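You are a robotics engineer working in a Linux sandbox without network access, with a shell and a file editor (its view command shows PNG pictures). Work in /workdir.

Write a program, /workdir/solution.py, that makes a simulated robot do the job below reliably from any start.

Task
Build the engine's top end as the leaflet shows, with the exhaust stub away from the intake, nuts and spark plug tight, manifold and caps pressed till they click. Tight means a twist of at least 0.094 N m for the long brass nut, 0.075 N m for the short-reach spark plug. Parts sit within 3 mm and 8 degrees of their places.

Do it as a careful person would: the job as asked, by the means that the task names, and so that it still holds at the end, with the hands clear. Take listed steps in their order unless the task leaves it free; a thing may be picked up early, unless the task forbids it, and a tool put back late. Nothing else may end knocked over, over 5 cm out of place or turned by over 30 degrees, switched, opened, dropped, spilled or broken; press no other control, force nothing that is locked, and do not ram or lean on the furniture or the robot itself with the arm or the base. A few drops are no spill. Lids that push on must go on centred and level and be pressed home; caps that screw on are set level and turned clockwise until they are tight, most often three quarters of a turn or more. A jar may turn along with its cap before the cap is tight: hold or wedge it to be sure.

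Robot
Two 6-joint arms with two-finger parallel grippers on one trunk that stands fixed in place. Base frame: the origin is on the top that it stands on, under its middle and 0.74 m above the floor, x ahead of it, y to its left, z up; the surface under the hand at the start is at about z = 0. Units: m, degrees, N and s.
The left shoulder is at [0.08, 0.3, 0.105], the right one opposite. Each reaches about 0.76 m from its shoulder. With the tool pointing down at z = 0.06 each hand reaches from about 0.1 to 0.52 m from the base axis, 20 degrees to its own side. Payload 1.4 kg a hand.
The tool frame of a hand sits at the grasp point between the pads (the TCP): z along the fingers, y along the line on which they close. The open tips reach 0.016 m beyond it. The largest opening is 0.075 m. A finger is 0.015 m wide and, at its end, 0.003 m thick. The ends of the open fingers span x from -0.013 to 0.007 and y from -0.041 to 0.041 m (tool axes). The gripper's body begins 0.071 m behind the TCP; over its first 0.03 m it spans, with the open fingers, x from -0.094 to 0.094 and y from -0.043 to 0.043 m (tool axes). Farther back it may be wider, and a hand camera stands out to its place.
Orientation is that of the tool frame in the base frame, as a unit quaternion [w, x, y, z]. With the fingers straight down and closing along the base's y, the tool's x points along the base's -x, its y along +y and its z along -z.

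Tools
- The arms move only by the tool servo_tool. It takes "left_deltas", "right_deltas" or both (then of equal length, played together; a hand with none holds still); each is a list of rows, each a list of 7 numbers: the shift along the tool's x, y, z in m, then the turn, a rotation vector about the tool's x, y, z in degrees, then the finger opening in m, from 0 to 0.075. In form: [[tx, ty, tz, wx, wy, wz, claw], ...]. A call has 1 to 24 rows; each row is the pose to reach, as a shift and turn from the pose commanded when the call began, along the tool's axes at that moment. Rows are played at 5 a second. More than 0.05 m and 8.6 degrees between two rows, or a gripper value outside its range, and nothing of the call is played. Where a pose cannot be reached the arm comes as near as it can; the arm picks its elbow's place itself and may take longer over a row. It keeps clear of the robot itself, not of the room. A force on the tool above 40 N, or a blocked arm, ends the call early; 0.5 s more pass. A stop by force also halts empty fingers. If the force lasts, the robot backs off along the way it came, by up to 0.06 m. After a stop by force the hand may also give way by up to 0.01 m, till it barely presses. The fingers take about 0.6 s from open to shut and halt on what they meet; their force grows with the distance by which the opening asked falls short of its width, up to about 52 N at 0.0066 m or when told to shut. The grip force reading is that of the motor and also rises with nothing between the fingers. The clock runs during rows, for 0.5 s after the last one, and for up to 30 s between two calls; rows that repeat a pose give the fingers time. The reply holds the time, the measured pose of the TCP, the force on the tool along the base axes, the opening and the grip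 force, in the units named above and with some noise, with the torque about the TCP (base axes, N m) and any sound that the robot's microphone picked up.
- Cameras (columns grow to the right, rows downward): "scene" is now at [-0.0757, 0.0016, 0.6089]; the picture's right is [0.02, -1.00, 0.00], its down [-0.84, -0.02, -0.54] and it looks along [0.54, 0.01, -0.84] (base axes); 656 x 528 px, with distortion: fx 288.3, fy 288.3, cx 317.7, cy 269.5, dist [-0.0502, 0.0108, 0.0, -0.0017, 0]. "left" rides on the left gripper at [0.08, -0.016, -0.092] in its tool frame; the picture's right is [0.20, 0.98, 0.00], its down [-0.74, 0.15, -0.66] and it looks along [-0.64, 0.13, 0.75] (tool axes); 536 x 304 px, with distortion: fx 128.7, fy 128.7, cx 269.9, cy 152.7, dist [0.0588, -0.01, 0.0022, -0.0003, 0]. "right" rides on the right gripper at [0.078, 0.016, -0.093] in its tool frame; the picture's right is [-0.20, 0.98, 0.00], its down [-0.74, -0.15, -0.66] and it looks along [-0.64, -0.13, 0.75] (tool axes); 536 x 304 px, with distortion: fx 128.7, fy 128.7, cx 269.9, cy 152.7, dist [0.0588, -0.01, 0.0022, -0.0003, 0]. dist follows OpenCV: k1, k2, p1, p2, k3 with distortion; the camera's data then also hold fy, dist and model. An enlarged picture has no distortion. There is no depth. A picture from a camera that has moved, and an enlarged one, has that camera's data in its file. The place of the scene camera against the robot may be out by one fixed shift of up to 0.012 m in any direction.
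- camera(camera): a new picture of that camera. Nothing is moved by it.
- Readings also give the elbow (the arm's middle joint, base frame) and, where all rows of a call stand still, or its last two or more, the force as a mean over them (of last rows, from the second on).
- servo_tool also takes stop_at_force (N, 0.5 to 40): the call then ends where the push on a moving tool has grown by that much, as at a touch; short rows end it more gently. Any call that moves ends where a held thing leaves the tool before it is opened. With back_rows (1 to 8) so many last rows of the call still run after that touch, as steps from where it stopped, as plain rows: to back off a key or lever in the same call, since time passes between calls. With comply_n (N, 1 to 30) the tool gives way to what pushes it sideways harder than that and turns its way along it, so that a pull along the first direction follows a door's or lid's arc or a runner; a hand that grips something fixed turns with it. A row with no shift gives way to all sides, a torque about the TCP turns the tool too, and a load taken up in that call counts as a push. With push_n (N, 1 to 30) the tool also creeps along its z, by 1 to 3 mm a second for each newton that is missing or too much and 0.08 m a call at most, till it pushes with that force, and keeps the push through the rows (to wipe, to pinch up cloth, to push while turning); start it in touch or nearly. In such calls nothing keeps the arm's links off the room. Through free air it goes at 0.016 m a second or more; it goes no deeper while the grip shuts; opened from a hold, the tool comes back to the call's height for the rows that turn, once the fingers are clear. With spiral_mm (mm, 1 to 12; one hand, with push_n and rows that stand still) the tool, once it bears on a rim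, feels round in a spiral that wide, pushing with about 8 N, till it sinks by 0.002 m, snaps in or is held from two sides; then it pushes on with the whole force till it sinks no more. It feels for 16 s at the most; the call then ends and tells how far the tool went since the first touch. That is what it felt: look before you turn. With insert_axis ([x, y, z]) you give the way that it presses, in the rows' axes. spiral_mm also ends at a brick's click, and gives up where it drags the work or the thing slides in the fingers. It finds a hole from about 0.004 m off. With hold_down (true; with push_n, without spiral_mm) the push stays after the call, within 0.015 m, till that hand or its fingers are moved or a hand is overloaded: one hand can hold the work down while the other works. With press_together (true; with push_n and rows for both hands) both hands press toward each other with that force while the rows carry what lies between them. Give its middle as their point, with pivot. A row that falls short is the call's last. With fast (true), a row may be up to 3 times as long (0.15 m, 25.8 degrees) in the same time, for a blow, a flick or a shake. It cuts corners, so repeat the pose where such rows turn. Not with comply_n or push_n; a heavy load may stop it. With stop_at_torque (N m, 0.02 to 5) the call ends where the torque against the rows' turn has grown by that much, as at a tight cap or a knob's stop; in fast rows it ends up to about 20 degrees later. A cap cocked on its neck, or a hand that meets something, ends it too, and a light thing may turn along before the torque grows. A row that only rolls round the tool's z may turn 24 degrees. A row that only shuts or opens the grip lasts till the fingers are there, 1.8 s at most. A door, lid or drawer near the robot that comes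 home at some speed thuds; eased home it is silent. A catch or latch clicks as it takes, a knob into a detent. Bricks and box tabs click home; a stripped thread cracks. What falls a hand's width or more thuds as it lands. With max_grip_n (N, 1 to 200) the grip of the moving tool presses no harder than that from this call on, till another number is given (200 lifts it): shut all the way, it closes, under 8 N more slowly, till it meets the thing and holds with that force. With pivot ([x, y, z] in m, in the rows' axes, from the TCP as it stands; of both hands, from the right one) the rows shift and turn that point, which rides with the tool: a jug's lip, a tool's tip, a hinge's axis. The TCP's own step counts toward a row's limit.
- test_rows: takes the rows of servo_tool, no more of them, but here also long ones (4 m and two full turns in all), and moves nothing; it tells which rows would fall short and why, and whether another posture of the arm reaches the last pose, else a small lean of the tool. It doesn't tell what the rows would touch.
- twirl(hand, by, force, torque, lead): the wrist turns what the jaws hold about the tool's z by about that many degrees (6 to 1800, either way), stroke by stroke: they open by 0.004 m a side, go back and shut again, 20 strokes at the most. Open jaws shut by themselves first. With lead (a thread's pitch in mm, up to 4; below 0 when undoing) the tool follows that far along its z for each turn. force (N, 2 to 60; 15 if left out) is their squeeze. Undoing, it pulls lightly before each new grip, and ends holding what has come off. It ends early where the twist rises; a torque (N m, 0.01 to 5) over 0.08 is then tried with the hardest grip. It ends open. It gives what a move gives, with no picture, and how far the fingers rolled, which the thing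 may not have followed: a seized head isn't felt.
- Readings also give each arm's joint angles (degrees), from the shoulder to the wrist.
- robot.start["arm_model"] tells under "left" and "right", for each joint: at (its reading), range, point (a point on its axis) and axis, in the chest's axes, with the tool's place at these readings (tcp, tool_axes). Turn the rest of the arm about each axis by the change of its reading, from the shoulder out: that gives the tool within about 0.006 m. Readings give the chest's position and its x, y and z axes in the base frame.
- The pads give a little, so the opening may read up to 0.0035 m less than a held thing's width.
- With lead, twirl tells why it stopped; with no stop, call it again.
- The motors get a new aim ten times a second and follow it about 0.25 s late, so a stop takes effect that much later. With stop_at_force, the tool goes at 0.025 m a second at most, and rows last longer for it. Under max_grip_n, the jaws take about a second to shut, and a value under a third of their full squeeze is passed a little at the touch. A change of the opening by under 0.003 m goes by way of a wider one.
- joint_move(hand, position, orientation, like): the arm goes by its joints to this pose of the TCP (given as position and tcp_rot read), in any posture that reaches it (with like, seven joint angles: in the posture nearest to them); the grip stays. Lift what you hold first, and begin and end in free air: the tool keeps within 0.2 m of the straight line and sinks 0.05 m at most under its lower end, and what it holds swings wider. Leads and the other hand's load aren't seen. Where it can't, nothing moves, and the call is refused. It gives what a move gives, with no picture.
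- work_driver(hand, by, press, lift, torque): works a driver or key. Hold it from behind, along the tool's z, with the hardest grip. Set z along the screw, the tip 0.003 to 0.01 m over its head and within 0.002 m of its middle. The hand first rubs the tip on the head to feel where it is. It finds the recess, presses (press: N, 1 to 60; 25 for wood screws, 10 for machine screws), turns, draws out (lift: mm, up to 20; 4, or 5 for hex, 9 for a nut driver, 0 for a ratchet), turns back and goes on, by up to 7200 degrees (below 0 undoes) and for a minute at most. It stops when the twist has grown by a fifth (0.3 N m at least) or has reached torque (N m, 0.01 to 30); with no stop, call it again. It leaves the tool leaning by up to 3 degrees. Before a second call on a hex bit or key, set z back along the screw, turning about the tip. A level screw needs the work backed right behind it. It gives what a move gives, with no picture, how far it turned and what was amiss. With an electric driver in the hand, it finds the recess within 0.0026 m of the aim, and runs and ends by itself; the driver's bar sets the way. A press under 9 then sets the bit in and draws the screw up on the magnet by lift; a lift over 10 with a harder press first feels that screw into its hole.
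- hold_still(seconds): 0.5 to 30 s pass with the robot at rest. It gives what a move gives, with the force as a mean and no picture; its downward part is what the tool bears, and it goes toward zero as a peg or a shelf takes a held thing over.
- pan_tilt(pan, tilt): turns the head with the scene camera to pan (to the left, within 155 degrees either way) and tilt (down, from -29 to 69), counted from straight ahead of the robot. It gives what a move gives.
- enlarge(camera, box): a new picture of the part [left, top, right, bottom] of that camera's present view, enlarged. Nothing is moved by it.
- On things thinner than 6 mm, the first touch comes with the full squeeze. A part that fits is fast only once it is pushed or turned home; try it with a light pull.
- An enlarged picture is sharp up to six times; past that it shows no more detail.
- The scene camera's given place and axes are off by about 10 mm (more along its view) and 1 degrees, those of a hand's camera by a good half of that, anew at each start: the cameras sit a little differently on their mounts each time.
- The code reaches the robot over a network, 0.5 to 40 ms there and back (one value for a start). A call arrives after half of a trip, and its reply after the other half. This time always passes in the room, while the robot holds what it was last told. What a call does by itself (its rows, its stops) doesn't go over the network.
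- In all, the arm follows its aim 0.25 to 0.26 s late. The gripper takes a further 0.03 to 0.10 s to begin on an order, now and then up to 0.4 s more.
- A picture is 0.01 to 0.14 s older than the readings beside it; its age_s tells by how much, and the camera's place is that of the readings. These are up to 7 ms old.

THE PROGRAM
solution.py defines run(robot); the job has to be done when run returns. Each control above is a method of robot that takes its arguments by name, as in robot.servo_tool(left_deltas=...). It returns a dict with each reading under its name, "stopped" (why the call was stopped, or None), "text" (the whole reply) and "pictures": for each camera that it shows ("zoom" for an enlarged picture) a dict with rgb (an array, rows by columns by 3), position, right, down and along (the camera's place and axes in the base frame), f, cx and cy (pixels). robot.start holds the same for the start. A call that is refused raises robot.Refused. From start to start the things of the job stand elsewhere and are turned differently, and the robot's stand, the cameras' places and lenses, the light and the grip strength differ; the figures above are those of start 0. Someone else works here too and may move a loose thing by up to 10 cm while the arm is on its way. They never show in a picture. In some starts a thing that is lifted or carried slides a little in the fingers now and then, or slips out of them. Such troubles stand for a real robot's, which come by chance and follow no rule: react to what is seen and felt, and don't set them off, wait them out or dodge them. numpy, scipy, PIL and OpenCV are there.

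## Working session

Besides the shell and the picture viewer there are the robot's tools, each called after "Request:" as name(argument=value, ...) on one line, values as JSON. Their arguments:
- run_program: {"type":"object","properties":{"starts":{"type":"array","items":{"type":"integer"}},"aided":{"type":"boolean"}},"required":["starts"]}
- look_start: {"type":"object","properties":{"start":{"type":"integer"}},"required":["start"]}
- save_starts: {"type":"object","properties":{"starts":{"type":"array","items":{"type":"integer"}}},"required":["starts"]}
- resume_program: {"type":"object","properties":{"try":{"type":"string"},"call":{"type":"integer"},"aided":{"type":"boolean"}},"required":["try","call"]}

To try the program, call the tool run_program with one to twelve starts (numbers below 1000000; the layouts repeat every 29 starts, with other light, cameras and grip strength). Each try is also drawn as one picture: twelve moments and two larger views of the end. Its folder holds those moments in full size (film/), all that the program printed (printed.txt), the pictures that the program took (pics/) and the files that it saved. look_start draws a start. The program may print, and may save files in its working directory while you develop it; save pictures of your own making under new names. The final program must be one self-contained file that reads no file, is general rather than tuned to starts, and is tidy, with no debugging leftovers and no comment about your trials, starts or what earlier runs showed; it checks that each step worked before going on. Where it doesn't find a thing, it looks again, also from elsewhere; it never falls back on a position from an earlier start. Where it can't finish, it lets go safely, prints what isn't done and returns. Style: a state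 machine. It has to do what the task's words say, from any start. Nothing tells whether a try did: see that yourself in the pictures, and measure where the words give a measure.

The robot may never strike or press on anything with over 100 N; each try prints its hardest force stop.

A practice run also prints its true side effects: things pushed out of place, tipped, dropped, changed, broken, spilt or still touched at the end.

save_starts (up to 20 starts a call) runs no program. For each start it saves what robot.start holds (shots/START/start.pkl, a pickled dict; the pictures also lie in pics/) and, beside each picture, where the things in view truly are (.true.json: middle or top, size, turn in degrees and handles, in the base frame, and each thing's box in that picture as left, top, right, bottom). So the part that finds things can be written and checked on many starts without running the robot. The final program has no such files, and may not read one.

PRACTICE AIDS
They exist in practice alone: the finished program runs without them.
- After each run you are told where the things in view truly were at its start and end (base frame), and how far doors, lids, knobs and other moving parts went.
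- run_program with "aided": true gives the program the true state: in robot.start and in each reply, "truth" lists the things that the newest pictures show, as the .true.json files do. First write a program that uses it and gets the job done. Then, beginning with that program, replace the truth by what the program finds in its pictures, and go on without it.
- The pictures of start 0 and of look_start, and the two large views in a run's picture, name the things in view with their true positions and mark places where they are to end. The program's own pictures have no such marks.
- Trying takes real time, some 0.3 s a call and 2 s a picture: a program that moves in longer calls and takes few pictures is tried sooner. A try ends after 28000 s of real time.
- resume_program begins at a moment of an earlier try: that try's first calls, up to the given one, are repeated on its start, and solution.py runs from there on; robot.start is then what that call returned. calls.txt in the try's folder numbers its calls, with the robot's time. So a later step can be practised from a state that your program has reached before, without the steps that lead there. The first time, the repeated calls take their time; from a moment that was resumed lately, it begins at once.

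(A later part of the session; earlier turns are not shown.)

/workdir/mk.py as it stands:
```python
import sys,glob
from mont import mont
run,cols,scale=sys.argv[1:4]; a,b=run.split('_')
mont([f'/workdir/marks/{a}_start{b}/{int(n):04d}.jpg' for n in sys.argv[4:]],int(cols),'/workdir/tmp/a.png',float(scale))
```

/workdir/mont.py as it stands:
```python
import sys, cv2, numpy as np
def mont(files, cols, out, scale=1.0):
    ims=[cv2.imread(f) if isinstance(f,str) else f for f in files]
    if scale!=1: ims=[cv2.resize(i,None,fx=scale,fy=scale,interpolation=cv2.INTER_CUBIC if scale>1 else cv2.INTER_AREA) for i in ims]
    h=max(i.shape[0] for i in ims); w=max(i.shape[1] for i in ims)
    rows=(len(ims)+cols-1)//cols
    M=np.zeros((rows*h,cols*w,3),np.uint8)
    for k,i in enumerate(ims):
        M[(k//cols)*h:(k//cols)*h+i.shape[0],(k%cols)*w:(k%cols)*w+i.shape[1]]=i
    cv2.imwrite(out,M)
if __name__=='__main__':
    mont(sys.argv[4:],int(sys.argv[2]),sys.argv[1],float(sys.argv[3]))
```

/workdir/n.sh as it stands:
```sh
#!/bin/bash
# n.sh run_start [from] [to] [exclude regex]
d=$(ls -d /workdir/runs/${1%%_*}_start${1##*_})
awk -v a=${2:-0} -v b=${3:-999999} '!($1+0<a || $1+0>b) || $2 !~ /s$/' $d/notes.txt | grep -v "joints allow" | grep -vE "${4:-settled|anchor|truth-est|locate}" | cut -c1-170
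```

```bash
cd /workdir; cat src/e_world.py src/f_seeing.py
```

```text
# ---------------------------------------------------------------- what stands where

def solid(points, top=None):
    """An upright box or cylinder round the points: middle, direction, half sides, rounding and top."""
    flat = np.ascontiguousarray(points[:, :2], np.float32)
    top = points[:, 2].max() if top is None else top
    (x, y), (length, width), angle = cv2.minAreaRect(flat)
    radius = float(np.linalg.norm(flat - (x, y), axis=1).max())
    if math.pi * radius ** 2 < length * width:
        return [x, y, 1, 0, 0, 0, radius, top]
    return [x, y, math.cos(math.radians(angle)), math.sin(math.radians(angle)), length / 2, width / 2, 0, top]


def stepped(points, shares=(0, 0.3, 0.5, 0.7)):
    """Solids that follow a body where it narrows toward its top."""
    low, high = points[:, 2].min(), points[:, 2].max()
    solids = []
    for lower, upper in zip(shares, (*shares[1:], 1)):
        step = solid(points[points[:, 2] >= low + lower * (high - low)], low + upper * (high - low))
        if solids and sum(step[4:7]) > sum(solids[-1][4:7]) - 1.5:
            solids[-1][7] = step[7]
        else:
            solids.append(step)
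    return solids


def beside(solids, points):
    """How far each point is from each solid, seen from above."""
    x, y, c, s, a, b, rounding, _ = solids.T[:, :, None]
    dx, dy = points[:, 0] - x, points[:, 1] - y
    u, v = np.abs(c * dx + s * dy) - a, np.abs(c * dy - s * dx) - b
    return np.sqrt(np.maximum(u, 0) ** 2 + np.maximum(v, 0) ** 2) + np.minimum(np.maximum(u, v), 0) - rounding


def floor_under(solids, points, margin):
    """The top of the highest solid that comes within a margin of each point, seen from above."""
    return ((beside(solids, points) < margin) * solids[:, 7:]).max(0)


def distances(solids, points, far=40.0):
    """How far each point is from the nearest solid."""
    low, high = points.min(0), points.max(0)
    close = beside(solids, (low + high)[None] / 2)[:, 0] < far + norm((high - low)[:2]) / 2
    solids = solids[close & (solids[:, 7] > low[2] - far)].astype(np.float32)
    points = points.astype(np.float32)
    side, over = beside(solids, points), points[:, 2] - solids[:, 7:]
    apart = np.where((side > 0) & (over > 0), np.sqrt(side * side + over * over), np.maximum(side, over))
    return apart.min(0, initial=far)


FIXED = np.array([solid(piece.faces.reshape(-1, 3)) for piece in FIXTURES + NEIGHBOURS + [TABLE]]
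                 + [[x + dx, y + dy, 1, 0, 0, 0, (outer - inner) / 2, top] for x, y, outer, inner, top in HOLDERS
                    for dx, dy, _ in circle((outer + inner) / 2, 0, int(outer))])


class Part:
    """A part with its pose, how well it showed there and from where. It is suspect if a second look didn't show it."""

    def __init__(self, kind, T, score, eye):
        self.kind, self.T, self.score, self.eye = kind, T, score, eye
        self.fitted = self.suspect = False

    @property
    def middle(self):
        return apply(self.T, self.kind.middle)

    @property
    def skin(self):
        return apply(self.T, self.kind.skin)

    def overlaps(self, other):
        """Whether the two can't both be there, or are one part seen at two depths."""
        if self.kind is other.kind and norm(np.cross(other.middle - self.middle, unit(self.eye - self.middle))) < 6:
            return True
        return any(beside(np.array([solid(a.skin)]), b.middle[None])[0, 0] < 0
                   and b.skin[:, 2].min() < a.skin[:, 2].max() - 0.6 and a.skin[:, 2].min() < b.skin[:, 2].max() + 1
                   for a, b in ((self, other), (other, self))) or norm(self.middle - other.middle) < 8


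class World:
    """The bench with the parts that are known to lie on it or to sit on the engine."""

    def __init__(self):
        self.calibration = Calibration()
        self.leaflet = None
        self.parts, self.mirages, self.unseen = [], [], np.zeros((0, 3))

    @property
    def base(self):
        return inv(self.calibration.bench())

    @property
    def complete(self):
        return sum(not part.suspect for part in self.parts) == len(STEPS)

    @property
    def doubts(self):
        return [part for part in self.parts if part.score < CLEAR and not part.suspect]

    @property
    def blind(self):
        """Solids for the spots that no picture has shown."""
        return np.c_[self.unseen[:, :2], np.tile([1, 0, 0, 0, 8, 0], (len(self.unseen), 1))]

    def loose(self, kind):
        return [part for part in self.parts if part.kind is kind and not part.fitted]

    def bodies(self, but=None):
        return [(BENCH, np.eye(4))] + [(part.kind.shape, part.T) for part in self.parts if part is not but]

    def furniture(self):
        """The solids of everything but the parts."""
        robot = [circle(52, 60), circle(42, 130), circle(24, 330) - (8, 0, 0), circle(40, 700) - (50, 0, 0)]
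        robot += [ring + (60, y, 0) for y in (-300, 300) for ring in (circle(45, 140), oblong(68, 200, 2))]
        board = [oblong(200 - x, 435, 1.74 * (x + 10)) + (100 + x / 2 - 3, 0, 0) for x in range(0, 150, 10)]
        return np.r_[FIXED, [solid(apply(self.base, ring)) for ring in robot],
                     [solid(apply(self.leaflet, ring)) for ring in board]]

    def solids(self, but=None):
        parts = [step for part in self.parts if part is not but for step in stepped(part.skin)]
        return np.r_[self.furniture(), np.reshape(parts, (-1, 8))]

    def floors(self):
        """The solids on which a part may rest."""
        solids = np.r_[self.furniture(), np.reshape([solid(part.skin) for part in self.parts if part.fitted], (-1, 8))]
        engine = np.hypot(*solids[:, :2].T) < 100
        return solids[(solids[:, 4:6].max(1) > 16) & (engine | (solids[:, 7] < 18))]


def unrest(solids, kind, T):
    """How deep a part with that pose would be in the solids, or how far one side of it would be from support."""
    points = apply(T, kind.skin)
    apart = distances(solids, points, 10.0)
    sides = circle(1, 0, 8) @ (points - apply(T, kind.middle)).T > -0.1 * kind.radius
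    return float(max(-apart.min(), np.where(sides, apart, 10).min(1).max()))


def supported(floors, kind, T, eye):
    """The poses like T, on the line of sight through it, in which a part rests on one of the floors."""
    middle, found = apply(T, kind.middle), []
    levels = np.unique(floors[:, 7])[::-1]
    moves = (levels - kind.underside(T))[:, None] * (middle - eye) / (middle[2] - eye[2])
    for level, move, apart in zip(levels, moves, beside(floors, middle + moves).T):
        if (apart[floors[:, 7] == level].min() < (0.5 * kind.radius if kind.height < 2 else 2.5)
                and apart[floors[:, 7] > level].min(initial=0) > -1.5):
            found.append(shift(*move) @ T)
    return found


# ---------------------------------------------------------------- finding things in pictures

TRACE, FAINT, CLEAR = 0.29, 0.38, 0.56


def edges_in(view, shape, others, most):
    """The edge points of a fixed shape that a picture shows, and their directions."""
    inside = view.shows(view.project(shape.edges[:, 0]), -10)
    return outline(Shape(shape.faces, shape.edges[inside]), np.eye(4), view.eye, others, most)


def match(views, kind, T, spread, others, reach=5, trust=0.55):
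    """Fits a part to pictures. Gives how well it shows there, with that much trust in what is hidden, and its pose."""
    place, start, score = about(T, kind.middle), None, 0.0
    for width in (reach, 3):
        edges, share = [], 0.0
        for view in views:
            points, along = outline(kind.shape, T, view.eye, most=260)
            spots, screens = apply(T, points), others + [body for body in view.near if body[0] is not kind.shape]
            seen = view.tells_of(spots) & ~hidden(spots, view.eye, screens, 2.5)
            if seen.sum() >= max(12, 0.3 * len(seen)):
                edges.append((view, points[seen], along[seen], lambda x, back=inv(view.T): back @ place(x)))
                share = max(share, seen.mean())
        if not edges:
            return 0.0, T
        fit = Fit(edges, spread, width, start)
        T, start = place(fit.x), fit.x
        score = fit.score * min(1.0, trust + (1 - trust) * share / 0.75) * min(1.0, 0.4 + 3 * fit.variety)
        if score < 0.25:
            break
    return score, T


def facing_right(views, kind, T, others, bias):
    """T, or T turned by half a turn if the cylinder's stub shows better so, by more than the bias."""
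    def evidence(P):
        total = 0.0
        for view in views:
            screens = others + [(kind.shape, P)] + [body for body in view.near if body[0] is not kind.shape]
            points, along = outline(STUB, P, view.eye, screens)
            if len(points) > 10:
                fit = Fit([(view, points, along, lambda x: inv(view.T) @ nudged(P, x))], [0.5] * 3 + [0.1] * 3, 3)
                total += (fit.score - 0.33) * fit.count
        return total

    if kind is CYLINDER:  #D
        note("stub", evidence(T), evidence(T @ turn(2, 180)), yaw_of(T))  #D
    return T @ turn(2, 180) if kind is CYLINDER and evidence(T @ turn(2, 180)) > evidence(T) + bias else T


def follow(view, kind, guesses, spread, others, stray, normal):
    """Finds a part that is near one of the guessed poses, up to stray away in the plane with that normal."""
    middle = apply(guesses[0], kind.middle)
    scale = view.f / apply(inv(view.T), middle)[2]
    small = view.halved(round(math.log2(kind.radius * scale / 32)))
    reach, found = min(int(stray * scale * small.f / view.f) + 2, 70), []
    for T in guesses:
        points, along = outline(kind.shape, T, view.eye, most=200)
        score, moved = peak(small.slide(*small.trace(inv(view.T) @ T, points, along), reach))
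        middle = apply(T, kind.middle)
        ray = small.rays(small.project(middle) + moved)
        found.append((score, shift(*view.eye - middle + ray * ((middle - view.eye) @ normal) / (ray @ normal)) @ T))
    starts = guesses[:1] + [T for _, T in sorted(found, key=lambda each: -each[0])[:3]]
    return max((match([view], kind, T, spread, others, 7) for T in starts), key=lambda each: each[0])


def tint(view, kind, T, others):
    """The part's colour against that of the wood."""
    points = apply(T, kind.middle + 0.85 * (kind.skin[::1 + len(kind.skin) // 150] - kind.middle))
    uv = view.project(points[~hidden(points, view.eye, others)])
    u, v = uv[view.shows(uv)].round().astype(int).T
    if not len(u):
        return np.zeros(3)
    return np.median(colour_of(view.rgb[v, u]), 0) - view.wood


def hunt(floors, view, kind, tilts, allowed):
    """Poses at which the picture has edges like those of a part at rest, with rough scores."""
    cell, found = 0.12 * view.f, []
    spans = [(np.arange(n) + 0.5) * size / n for size in (view.width, view.height) for n in [math.ceil(size / cell)]]
    pixels = np.array(list(itertools.product(*spans)))
    ledges = floors[floors[:, 7] > 18][:, (0, 1, 7)] + (0, 0, kind.height / 3)
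    spots = np.r_[view.on_level(pixels[view.rays(pixels)[:, 2] < -0.25], 6 + kind.height / 3),
                  ledges[view.shows(view.project(ledges))]]
    for x, y, z in spots[allowed(spots, 0.1 * np.linalg.norm(spots - view.eye, axis=1))]:
        across = 2 * kind.radius * view.f / apply(inv(view.T), (x, y, z))[2]
        small = view.halved(round(math.log2(across / 42)))
        reach = min(int(0.06 * small.f) + 2, 70)
        for tilt in tilts if across > 13 else ():
            period = kind.period if tilt % 180 == 0 else 180 if kind.reversible and tilt == 90 else 360
            for yaw in range(0, period or 1, 12 if kind.radius > 30 else 45 if kind is WASHER else 20):
                T = kind.resting(x, y, z - kind.height / 3, yaw, tilt)
                edges = small.trace(inv(view.T) @ T, *kind.sketch(apply(inv(T), view.eye)))
                found.append((*peak(small.slide(*edges, reach)), small, T))
    poses = []
    for score, moved, small, T in sorted(found, key=lambda each: -each[0])[:40]:
        middle = apply(T, kind.middle)
        T = shift(*small.on_level(small.project(middle) + moved, middle[2]) - middle) @ T
        rests = [P for P in supported(floors, kind, T, view.eye) if allowed(apply(P, kind.middle)[None], 0)[0]]
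        poses += [(score * likeness(view, kind, P, []), view, P) for P in rests]
    return poses


def looseness(kind, T):
    """How far the pose of a part at rest may differ from a guess at it."""
    rocking = 5 if kind.height < 2 else 0.3 if abs(T[2, 2]) > 0.99 else 3
    return 4, 4, 0.3 + 0.4 * rocking, rocking, rocking, 12


def likeness(view, kind, T, others):
    """1 where the picture has the part's colour, less the more it differs."""
    colour = tint(view, kind, T, others)
    excess = np.maximum(np.maximum(kind.tints[0] - colour, colour - kind.tints[1]), 0)
    return max(0.4, 1 - float(excess @ (1, 2.5, 2.5)))


def at_rest(world, view, kind, T, reach, trust):
    """The part that a picture shows near a pose. It scores less where its colour or the way it lies is unlikely."""
    others = world.bodies()
    score, T = match([view], kind, T, looseness(kind, T), others, reach, trust)
    if score > FAINT:
        score *= likeness(view, kind, T, others + view.near)
        score -= 0.035 * min(max(unrest(world.solids(), kind, T) - 1.2, 0), 4)
        score -= (0.1 if kind.radius > 40 else 0.02) * (kind.tilt(T) > 45)
    return Part(kind, T, score, view.eye)


def sightings(world, views, kind, tilts, allowed, tries):
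    """Parts of a kind that the pictures may show, where allowed(spots, margin) holds."""
    floors, tried, parts = world.floors(), [], []
    for view in views:
        if view.explained is None:
            view.explain(*edges_in(view, BENCH, view.near, 3000))
    rough = sorted((each for view in views for each in hunt(floors, view, kind, tilts, allowed)), key=lambda e: -e[0])
    for _, view, T in rough:
        spot = apply(T, kind.middle)
        known = any(norm(spot - part.middle) < 8 for part in world.parts)
        if len(tried) < tries and not known and sum(norm(spot - other) < kind.radius for other in tried) < 4:
            tried.append(spot)
            parts.append(at_rest(world, view, kind, T, *((8, 0.55) if kind.radius > 20 else (4, 0.25))))
    return parts


def discover(world, views, kind, allowed):
    """Adds to the world the parts of a kind that it lacks or suspects, as far as the pictures show them.
    A part that shows clearly takes the place of smaller ones that were seen in it."""
    seen, kept = [part for part in world.loose(kind) if part.suspect], []
    world.parts = [part for part in world.parts if part not in seen]
    wanted = sum(step.kind is kind for step in STEPS) - sum(part.kind is kind for part in world.parts)
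    mirages = [part for part in world.mirages if part.kind is kind]
    firm = [part for part in world.parts if part.fitted or part.kind.radius > 0.6 * kind.radius]
    for tilts in (kind.rests[:1], kind.rests[1:]):
        if sum(part.score > CLEAR + 0.1 for part in kept) < wanted:
            seen, kept = seen + sightings(world, views, kind, tilts, allowed, 12 + 12 * wanted), []
            for part in sorted(seen, key=lambda each: -each.score):
                rivals = kept + mirages + (firm if part.score > CLEAR else world.parts)
                if (part.score > min(0.5, FAINT + 0.04 * len(mirages)) and len(kept) < wanted
                        and not any(map(part.overlaps, rivals))):
                    kept.append(part)
    for part in kept:
        part.T = facing_right(views, kind, part.T, world.bodies(), 0)
        note("found", kind.name, part.score, part.middle, yaw_of(part.T), tilt_of(part.T))  #D
    world.parts = [part for part in world.parts if not any(each.overlaps(part) for each in kept)] + kept


def confirm(world, view, part):
    """Corrects a loose part's pose by a picture from elsewhere, or suspects it if that doesn't show it."""
    kind, middle, sight = part.kind, part.middle, unit(part.eye - part.middle)
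    world.parts.remove(part)
    seen = [at_rest(world, view, kind, T, 8, 0.55) for T in [part.T] + supported(world.floors(), kind, part.T, part.eye)]
    for tilt in kind.rests:
        seen += sightings(world, [view], kind, [tilt],
                          lambda spots, margin: np.linalg.norm(spots - middle, axis=1) < 35 + margin, 4)
    best = max(seen, key=lambda found: found.score + 0.025 * (found is seen[0])
               - 0.012 * min(norm(np.cross(found.middle - middle, sight)), 8))
    note("refind", kind.name, best.score, best.middle - middle, "z", kind.underside(best.T), "tilt", tilt_of(best.T), "unrest", unrest(world.solids(), kind, best.T))  #D
    mark_part([view], kind, best.T)  #D
    part.suspect = best.score < FAINT
    if part.suspect:
        part.score = min(part.score, FAINT + 0.05)
    else:
        if kind is CYLINDER and best.T[:3, 0] @ part.T[:3, 0] < 0:
            best.T = best.T @ turn(2, 180)
        part.T, part.eye = facing_right([view], kind, best.T, world.bodies(), 10), best.eye
        part.score = max(best.score, CLEAR)
    world.parts.append(part)


def anchor(world, view, camera, shape=BENCH, reach=8):
    """Teaches the calibration what the fixed edges in a picture say about the pose that camera() gives."""
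    T = view.T = camera()
    points, along = edges_in(view, shape, view.near + world.bodies()[1:], 1000)
    if len(points) < 70:
        return 0.0
    J = world.calibration.slopes(camera)
    spread = world.calibration.spread(J)
    fit = Fit([(view, points, along, lambda x: inv(nudged(T, x)))], spread, reach)
    surprise = math.sqrt(fit.x @ np.linalg.solve(spread, fit.x))
    note("anchor", fit.score, fit.count, fit.x, "surprise", surprise)  #D
    if fit.score < FAINT or surprise > 8:
        return 0.0
    world.calibration.learn(J, fit)
    view.T = camera()
    mark(view, points)  #D
    return fit.score


def locate(world, view, camera, shape=BENCH):
    """As anchor, for a picture in which the shape may be far from where it is expected."""
    T = view.T = camera()
    points, along = outline(shape, np.eye(4), view.eye, view.near, 1200)
    inside = view.shows(view.project(points))
    if inside.sum() < 70:
        return 0.0
    points, along, small, guesses = points[inside], along[inside], view.halved(), []
    ahead = unit(points.mean(0) - view.eye)
    for roll, depth in itertools.product((-6, -3, 0, 3, 6), (-20, 0, 20)):
        guess = nudged(T, np.r_[ahead * depth, ahead * roll])
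        score, moved = peak(small.slide(*small.trace(inv(guess), points, along), 40))
        guesses.append((score, guess @ shift(*(-moved * apply(inv(guess), points.mean(0))[2] / small.f))))
    spread = world.calibration.spread(world.calibration.slopes(camera))
    fits = [Fit([(view, points, along, lambda x: inv(nudged(T, x)))], spread, 12, gap(T, guess))
            for _, guess in sorted(guesses, key=lambda each: -each[0])[:5]]
    best = max(fits, key=lambda fit: fit.score)
    note("locate", [fit.score for fit in fits], best.x)  #D
    if best.score < FAINT:
        return 0.0
    world.calibration.assume(camera, nudged(T, best.x))
    return anchor(world, view, camera, shape)
```

```bash
cd /workdir; sed -n 95,245p src/b_shapes.py; cat v.sh; cat dev/o.py
```

```text
Hold.__doc__ = """A band round a part for the pads, how deep the tips go past its top and how far beside the axis."""


class Kind:
    """A sort of part. Its frame lies in the middle of its underside as it is fitted.

    tints: the least and most of its colour (see tint); holds: the widest last; period: the turn about its axis that
    leaves it the same (0 if it is round); facets: the same for where it can be gripped; rests: the tilts about y at
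    which it can lie; reversible: either end may go down."""

    def __init__(self, name, shape, tints, holds, period=0, facets=None, rests=(0,), reversible=False, mass=0.01,
                 squeeze=200):
        self.name, self.shape, self.tints, self.period = name, shape, np.array(tints), period
        self.holds = [Hold(*each) for each in holds]
        self.facets = period if facets is None else facets
        self.rests, self.reversible, self.mass, self.squeeze = rests, reversible, mass, squeeze
        self.corners = np.unique(shape.faces.reshape(-1, 3).round(2), axis=0)
        self.height = float(self.corners[:, 2].max())
        self.middle = np.array([0, 0, self.height / 2])
        self.radius = float(np.linalg.norm(self.corners - self.middle, axis=1).max())
        self.skin = shape.dots(max(4.0, self.radius / 7))
        self._sketches, self._rests = {}, {}

    def sketch(self, eye):
        """A rough outline as seen from an eye given in the part's frame."""
        key = tuple(np.round(6 * unit(eye - self.middle)))
        if key not in self._sketches:
            points, along = outline(self.shape, np.eye(4), self.middle + 300 * unit(np.array(key)), most=200)
            every = max(1, len(points) // 48)
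            self._sketches[key] = points[::every], along[::every]
        return self._sketches[key]

    def resting(self, x, y, level, yaw, tilt):
        """The pose in which the part lies on a level with its middle over (x, y)."""
        if (yaw, tilt) not in self._rests:
            T = turn(2, yaw) @ turn(1, tilt) @ turn(2, 30 if self.period == 60 else 0) @ shift(*-self.middle)
            self._rests[yaw, tilt] = shift(z=-self.underside(T)) @ T
        return shift(x, y, level) @ self._rests[yaw, tilt]

    def tilt(self, T):
        """How far the part is from standing as it is fitted."""
        return 90 - abs(90 - tilt_of(T)) if self.reversible else tilt_of(T)

    def underside(self, T):
        return float(apply(T, self.corners)[:, 2].min())


def tube(outer, inner, height, bevel):
    return lathe([(inner, 0), (outer - bevel, 0), (outer, bevel), (outer, height - bevel), (outer - bevel, height),
                  (inner, height), (inner, 0)], 24, 1.2)


def cup(outer, inner, height):
    return lathe([(0, height - 2), (inner, height - 2), (inner, 0), (outer, 0), (outer, height - 1),
                  (outer - 1, height), (0, height)], 32, 2).where(lambda x, y, z: (z < 1) | (np.hypot(x, y) > inner + 0.2))


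def stud_holes(radius, z):
    return sum(rim(circle(radius, z, 16)).at(y, x) for x, y in STUDS)


def gasket(bore, hole):
    return block(78, 58, 0, 1, 7) + rim(circle(bore, 1, 48)) + stud_holes(hole, 1)


STUB = lathe([(9.5, 39), (9.5, 54), (0, 54)], step=1).moved(shift(z=21) @ turn(1, 90))


def cylinder():
    holes = rim(circle(17, 0, 48)) + stud_holes(5.1, 0)
    return (block(78, 58, 0, 56, 7).where(lambda x, y, z: (z < 0.1) | (z > 55.9)) + STUB
            + holes.at(z=56) + holes.moved(turn(0, 180)))


def head():
    bosses = sum(lathe([(7.8, 7), (7.8, 23.6), (3.5, 23.6), (3.5, 7)], 16).at(y, x) for x, y in STUDS)
    bosses += lathe([(13.2, 7), (13.2, 23.8), (7.2, 23.8), (7.2, 7)], 32)
    fins = sum(block(76, 1.6, 7, 22.4, step=8).at(0, 7.1 * k) for k in (-1.5, -0.5, 0.5, 1.5))
    return block(78, 58, 0, 7, 7) + (bosses + fins).where(lambda x, y, z: z > 22.3) + stud_holes(3.5, 0).moved(turn(0, 180))


def plug():
    return (lathe([(0, 0), (5.5, 0), (6.1, 0.7), (6.1, 11.2), (9.5, 11.2), (9.5, 20.3)], step=2)
            + prism(circle(12.1, 20.3, 6), 29.8, 2).moved(turn(2, 30))
            + lathe([(5.8, 29.8), (5.1, 59), (4.2, 60.3), (2.5, 60.3), (2.5, 68), (0, 68)], 16, 2))


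def reed():
    wedge = loft([oblong(0, 0, 0), oblong(2.4, 22.3, 0), oblong(16.5, 22.3, 20)], 1)
    petal = rim(oblong(14.8, 18.5, 0), 1.5).moved(shift(4.4, 0, 8.2) @ turn(1, 109.4))
    wedge += petal + petal.moved(turn(2, 180))
    return wedge + lathe([(0, 20), (16, 20), (16, 22.7), (11, 22.7), (11, 35), (8.1, 35), (8.1, 22.7)], 32, 2)


def manifold():
    return lathe([(11.5, 17), (18.2, 11), (18.2, 0), (22, 0), (22, 13), (13.6, 19.5), (13.6, 34), (11.5, 34),
                  (11.5, 17)], 32).where(lambda x, y, z: (z < 0.1) | (z > 33.9) | (np.hypot(x, y) > np.interp(z, (11, 19.5), (21, 13))))


def nut():
    hole = rim(circle(3.2, 0, 16))
    return prism(circle(7.5, 0, 6), 18, 1.2).moved(turn(2, 30)) + hole.at(z=18) + hole.moved(turn(0, 180))


METAL, BLACK = ((-0.7, -0.4, -0.6), (3, 0.0, -0.05)), ((-4, -0.5, -0.6), (-0.25, 0.0, -0.05))
DOWEL = Kind("dowel", tube(4.85, 3.4, 19, 0.5), BLACK, [(9.7, 0, 19, 11)], rests=(0, 90), reversible=True)
BASE_GASKET = Kind("base gasket", gasket(18.3, 5.2), ((-1, -1.2, -0.3), (1, -0.35, 0.3)), [(58, 0, 1, 6, 22)], 180,
                   rests=(0, 11), reversible=True, squeeze=25)
CYLINDER = Kind("cylinder", cylinder(), METAL, [(58, 0, 56, 20)], 360, 180, rests=(0, -90, 180), mass=0.42)
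HEAD_GASKET = Kind("head gasket", gasket(17.2, 3.4), ((-1.5, -0.3, -0.5), (2, 0.8, 1)), [(58, 0, 1, 6)], 180,
                   rests=(0, 11), reversible=True, squeeze=25)
HEAD = Kind("head", head(), BLACK, [(58, 0, 7, 7)], 180, rests=(0, 90, 180), mass=0.15)
WASHER = Kind("washer", tube(7.5, 3.4, 3, 0.4), METAL, [(15, 0, 3, 5, -2.5)], rests=(0, 27), reversible=True)
NUT = Kind("nut", nut(), ((-1.5, -0.2, 0.2), (1, 0.4, 1.5)), [(13, 0, 18, 12)], 60, 30, rests=(0, 90), reversible=True)
PLUG = Kind("spark plug", plug(), METAL, [(21, 20.3, 29.8, 12)], 60, 30, rests=(0, 82, 98), mass=0.05)
SUPPRESSOR = Kind("suppressor cap", cup(10, 6.5, 43), ((-1.5, 0.2, 0.15), (1, 1.1, 1.5)), [(20, 0, 43, 18)],
                  rests=(0, 90, 180))
REED = Kind("reed valve", reed(), ((-1.5, -0.4, -0.6), METAL[1]), [(21, 22.7, 35, 9), (32, 20, 22.7, 6.5)], 180, 0,
            rests=(0, 54, 112, 180))
MANIFOLD = Kind("manifold", manifold(), BLACK, [(27.2, 19.5, 34, 12), (44, 0, 13, 11)], rests=(0, 90, 112, 180))
DUST_CAP = Kind("red cap", cup(17.5, 14, 11.5), ((-1.5, 0.55, -0.5), (1, 2, 0.25)), [(35, 0, 11.5, 9)],
                rests=(0, 90, 180))


Thread = collections.namedtuple("Thread", "depth pitch tight")
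Thread.__doc__ = """How far over its seat a thread takes, its pitch and the twist (N m) at which it is tight."""


class Step:
    """A part's place on the engine, the height at which its underside first meets its guide, and either its thread
    or the least, the best and the most that it is left to slide down by itself. A part that clicks home is pressed on
    its top with the fingertips so far apart."""

    def __init__(self, kind, place, entry, thread=None, slide=(0, 0, 0), tips=None, yaw=90):
        self.kind, self.seat, self.entry = kind, shift(*place) @ turn(2, yaw), entry - place[2]
        self.thread, self.slide, self.tips, self.clicks = thread, slide, tips, tips is not None


STEPS = [*(Step(DOWEL, (x, y, 79.5), STUD_TOP, slide=(0, 3, 45)) for x, y in STUDS[:2]),
         Step(BASE_GASKET, (0, 0, DECK), STUD_TOP, slide=(7, 11, 35)),
         Step(CYLINDER, (0, 0, 85), STUD_TOP),
         Step(HEAD_GASKET, (0, 0, 141), STUD_TOP, slide=(7, 11, 15)),
         Step(HEAD, (0, 0, 142), STUD_TOP, slide=(0, 0, 4)),
         *(Step(WASHER, (x, y, 166), STUD_TOP, slide=(2, 2, 6)) for x, y in STUDS),
         *(Step(NUT, (x, y, 169), STUD_TOP, Thread(6.0, 1.0, 0.094)) for x, y in STUDS),
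         Step(PLUG, (0, 0, 154.8), 166, Thread(5.2, 1.25, 0.075)),
         Step(SUPPRESSOR, (0, 0, 184.5), 222.8, slide=(3, 3, 11), tips=0),
         Step(REED, (0, INTAKE_Y, 59.5), INTAKE_TOP, slide=(0, 0, 12), yaw=0),
         Step(MANIFOLD, (0, INTAKE_Y, 74.2), 94.5, slide=(2, 2, 6), tips=20),
         Step(DUST_CAP, (0, INTAKE_Y, 99.3), 108, slide=(3, 3, 3), tips=0)]
KINDS = (CYLINDER, HEAD, BASE_GASKET, HEAD_GASKET, MANIFOLD, DUST_CAP, SUPPRESSOR, PLUG, REED, NUT, WASHER, DOWEL)
#!/bin/bash
# v.sh run_start from to  (from may be Fn = after n-th FITTED)
d=/workdir/runs/${1%%_*}_start${1##*_}; a=${2:-0}; b=${3:-99999}
[[ $a == F* ]] && a=$(( $(grep FITTED $d/notes.txt | sed -n ${a#F}p | cut -d' ' -f1) + 1 ))
[[ $b == F* ]] && b=$(grep FITTED $d/notes.txt | sed -n ${b#F}p | cut -d' ' -f1)
/workdir/n.sh $1 $a ${b:-99999} "settled|anchor|locate|== (SEARCH|ALIGN|LAY|RELEASE|CHECK|CHOOSE|APPROACH|TAKE|OFFER|SLIDE|RECOVER)|looked|tested.*every|lower 0|^ |^$|^Trace${4:+|$4}" | sed 's/ [0-9]*s / /; s/   truth-est/  T/' | cut -c1-140 | uniq
"""offline: load the built sources and a saved state"""
import sys, glob, os
os.chdir('/workdir')
src = open('dev/header.py').read() + ''.join(open(f).read() for f in sorted(glob.glob('src/*.py')))
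exec(compile(src, 'all', 'exec'), globals())
DEV.out = print; Part.suspect = False; View.explained = None; World.unseen = np.zeros((0, 3))
import json
from PIL import Image
def pic(run, n):
    f = glob.glob('/workdir/runs/%s/pics/%03d_*.png' % (run, n))[0]
    d = json.load(open(f[:-3] + 'json')); d['rgb'] = np.array(Image.open(f).convert('RGB')); v = View(d); v.number = n
    return v
def load(run, n, state=''):
    run = run if 'start' in run else run.replace('_', '_start')
    b = restore(None, run, n, state)[0]; DEV.world = b.world
    return b
np.set_printoptions(precision=1, suppress=True, linewidth=160)
def looks(run):
    """yields (state, n, builder after, views) for every survey or search step"""
    run = run if 'start' in run else run.replace('_', '_start')
    fs = sorted(glob.glob('marks/%s/*.pkl' % run), key=lambda f: (int(os.path.basename(f)[:4]), os.path.getmtime(f)))
    st = [(int(os.path.basename(f)[:4]), os.path.basename(f)[5:-4]) for f in fs]
    calls = {int(l.split()[0]): l.split()[-1] for l in open('runs/%s/calls.txt' % run)}
    pics = sorted(int(os.path.basename(f).split('_')[0]) for f in glob.glob('runs/%s/pics/*zoom.png' % run))
    num = dict(zip([n for n in calls if calls[n] == 'enlarge'], pics))
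    for (n, s), (m, t) in zip(st, st[1:]):
        ns = [k for k in range(n + 1, m + 1) if k in num]
        if s in ('SURVEY', 'SEARCH') and ns:
            b = load(run, m, t); vs = [pic(run, num[k]) for k in ns]
            if s == 'SURVEY':
                vs = [v for v in vs if v.width > 600]
                for v in vs: v.T = b.rig.head_pose(); v.near = b.rig.stands() + [x for a in b.rig.arms for x in a.bodies()]
            else:
                a = min(b.rig.arms, key=lambda a: norm((b.world.base @ vs[0].read - a.camera_pose())[:3, 3]))
                for v in vs: v.T = a.camera_pose(); v.wood = b.rig.lenses[a.hand].wood; v.near = b.rig.stands() + a.other.bodies() + [x for x in a.bodies() if x[0] not in (WRIST, LENS)]
            yield s, m, b, vs
def draw(v, items, k=1.0):
    im = cv2.resize(v.rgb[:, :, ::-1], None, fx=k, fy=k)
    for shape, T, c in items:
        for u, w in v.project(apply(T, outline(shape, T, v.eye, most=400)[0])) * k:
            if 0 <= u < im.shape[1] and 0 <= w < im.shape[0]: im[int(w), int(u)] = c
    return im
def tile(ims, cols, f='tmp/a.png'):
    h, w = max(i.shape[0] for i in ims), max(i.shape[1] for i in ims); rows = -(-len(ims) // cols); o = np.zeros((h * rows, w * cols, 3), np.uint8)
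    for k, i in enumerate(ims): o[k // cols * h:, k % cols * w:][:i.shape[0], :i.shape[1]] = i
    cv2.imwrite(f, o)
def last_views(run, n, state, k):
    """the builder saved at call n and its last k pictures"""
    run = run if 'start' in run else run.replace('_', '_start')
    calls = {int(l.split()[0]): l.split()[-1] for l in open('runs/%s/calls.txt' % run)}
    pics = sorted(int(os.path.basename(f).split('_')[0]) for f in glob.glob('runs/%s/pics/*zoom.png' % run))
    num = dict(zip([m for m in calls if calls[m] == 'enlarge'][::-1], pics[::-1]))
    b = load(run, n, state); vs = [pic(run, num[m]) for m in sorted(m for m in num if m <= n)[-k:]]
    for v in vs:
        if v.width > 600: v.T = b.rig.head_pose(); v.near = b.rig.stands() + [x for a in b.rig.arms for x in a.bodies()]
        else:
            a = min(b.rig.arms, key=lambda a: norm((b.world.base @ v.read - a.camera_pose())[:3, 3]))
            v.T = a.camera_pose(); v.wood = b.rig.lenses[a.hand].wood; v.near = b.rig.stands() + a.other.bodies() + [x for x in a.bodies() if x[0] not in (WRIST, LENS)]
    return b, vs
Arm.allows = lambda *a: True
```

```bash
cd /workdir; ./v.sh 020_1 790 870
```

```text
791 press 6 [-1.39 -0.32 -0.32 -0.30 0.09 -0.10]
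792 press 10 [-1.82 -0.52 -0.54 -0.78 0.23 0.09]
793 !! {'heard': 'snap'}
793 press 14 [-2.35 -1.10 -2.78 -1.23 0.49 0.09]
798 check suppressor cap 0.71 [0.83 0.85 0.83] [0.19 -0.32 0.58 0.16 -0.23 -0.01] home 0.71
798 FITTED suppressor cap
798 plan 2.64 right -30 spare 14 shallow 0 slide 0 lift -25.9 bite 4.8 tips 40.0 False [140.1 -229.7 17.5] None
800 refind reed valve 0.62 [1.25 -0.95 -0.70] z -0.80 tilt 0.34 unrest 0.80
800   T [-1.26 0.76 1.06] z [0.00 35.0] tilt 0 yaw -4.00
800 plan 2.67 right -30 spare 14 shallow 0 slide 0 lift -25.2 bite 4.8 tips 40.0 False [141.3 -230.6 16.8] None
806 closed 20.80 [0.33 -1.28 -0.81 0.29 -0.19 0.01]
808 placing 0.80 180.00 0 (0, 0)
813 inspect 0.58 [0.49 0.00 0.59] [0.51 0.28 -1.84 0.67 0.94 1.45]
813   T [-0.04 0.82 -0.19] z [85.0 121.0] tilt 2 yaw 95.00
813 placing 0.85 180.00 0 (0, 0)
815 == ENTER reed valve
816 peck [0.81 -0.02 17.8 0.06 0.06 -0.05] sunk 2.17
817 stir [0.62 -1.27 9.14 -0.91 1.05 0.03] sunk 10.86
820 lower 2 [1.18 -0.44 5.98 0.53 0.63 -2.17]
823 lower 4 [-0.01 0.17 1.53 0.30 -0.31 -0.89]
824 released [-0.12 0.15 1.31 0.30 -0.30 -0.80]
829 check reed valve 0.33 [0.31 0.00 0.35] [-0.18 -1.63 24.4 -0.04 -0.79 1.46] home 0.20
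829   T [-0.41 -0.16 2.39] z [86.0 122.0] tilt 1 yaw 93.00
834 check reed valve 0.23 [0.14 0.00 0.30] [-1.05 0.19 -0.46 0.23 1.27 -0.08] home 0.23
834   T [45.7 -171.9 72.3] z [128.0 170.0] tilt 13 yaw 52.00
834 SETBACK the part isn't on the engine
834 == SURVEY reed valve
853 !! {'stopped': 'stopped in row 1 (right hand): the held thing left the tool; the commanded pose is now the measured one', 'heard': 'thud
TimeoutError: dev limit
```

```bash
cd /workdir; grep -n "^81[3-9]\|^82[0-9]" runs/020_start1/log.txt | cut -c1-220 | head -30; python3 mk.py 020_1 3 0.8 811 813 827 828 829 834
```

```text
535:814 1249s servo_tool right 1 {} [262.0 27.0 128.5] F [-1.00 0.30 0.00] M [-0.08 0.03 -0.10] w 20.60 57.60 wall 2401 cpu 143
536:815 1250s servo_tool right 1 {} [263.0 26.4 128.9] F [-1.90 -1.40 -2.00] M [0.05 -0.02 -0.03] w 20.60 58.40 wall 2402 cpu 143
537:816 1251s servo_tool right 4 {} [263.8 27.3 124.1] F [1.60 2.70 1.90] M [-0.09 0.05 -0.06] w 20.60 58.10 wall 2404 cpu 143
538:817 1256s servo_tool right 24 {} [263.3 27.5 115.2] F [1.10 1.40 0.40] M [0.04 0.03 0.05] w 20.60 58.30 wall 2414 cpu 143
539:818 1257s servo_tool right 3 {} [261.7 28.1 112.8] F [0.60 0.30 6.90] M [-0.06 0.07 -0.06] w 20.60 58.20 wall 2416 cpu 143
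540:819 1258s servo_tool right 2 {} [262.9 27.4 115.4] F [-2.40 -2.40 -1.40] M [0.03 0.01 -0.03] w 20.60 58.20 wall 2418 cpu 143
541:820 1263s servo_tool right 22 {} [263.3 27.3 111.7] F [-3.60 -4.90 0.60] M [0.06 0.02 -0.46] w 20.60 58.20 wall 2427 cpu 143
542:821 1264s servo_tool right 1 {} [262.9 27.7 114.5] F [-3.20 -3.80 -2.00] M [0.05 -0.07 -0.08] w 20.60 57.60 wall 2429 cpu 143
543:822 1265s servo_tool right 1 {} [262.1 28.0 114.5] F [-2.10 -1.70 -1.90] M [0.06 -0.03 -0.07] w 20.60 57.80 wall 2430 cpu 143
544:823 1270s servo_tool right 22 {} [261.5 28.2 107.4] F [-1.20 -2.70 0.30] M [0.06 -0.03 -0.15] w 20.60 57.90 wall 2437 cpu 143
545:824 1270s servo_tool right 1 {} [262.0 27.9 107.2] F [-0.50 -0.20 3.00] M [-0.09 0.02 -0.12] w 20.60 58.30 wall 2438 cpu 143
546:825 1272s servo_tool right 3 {'max_grip_n': 200} [262.2 29.4 104.1] F [-0.20 0.60 2.10] M [-0.11 0.09 -0.05] w 30.40 24.40 wall 2440 cpu 143
547:826 1273s servo_tool right 3 {} [262.1 27.5 130.9] F [-0.20 -0.70 -2.90] M [0.09 -0.04 0.03] w 30.40 24.60 wall 2442 cpu 143
```

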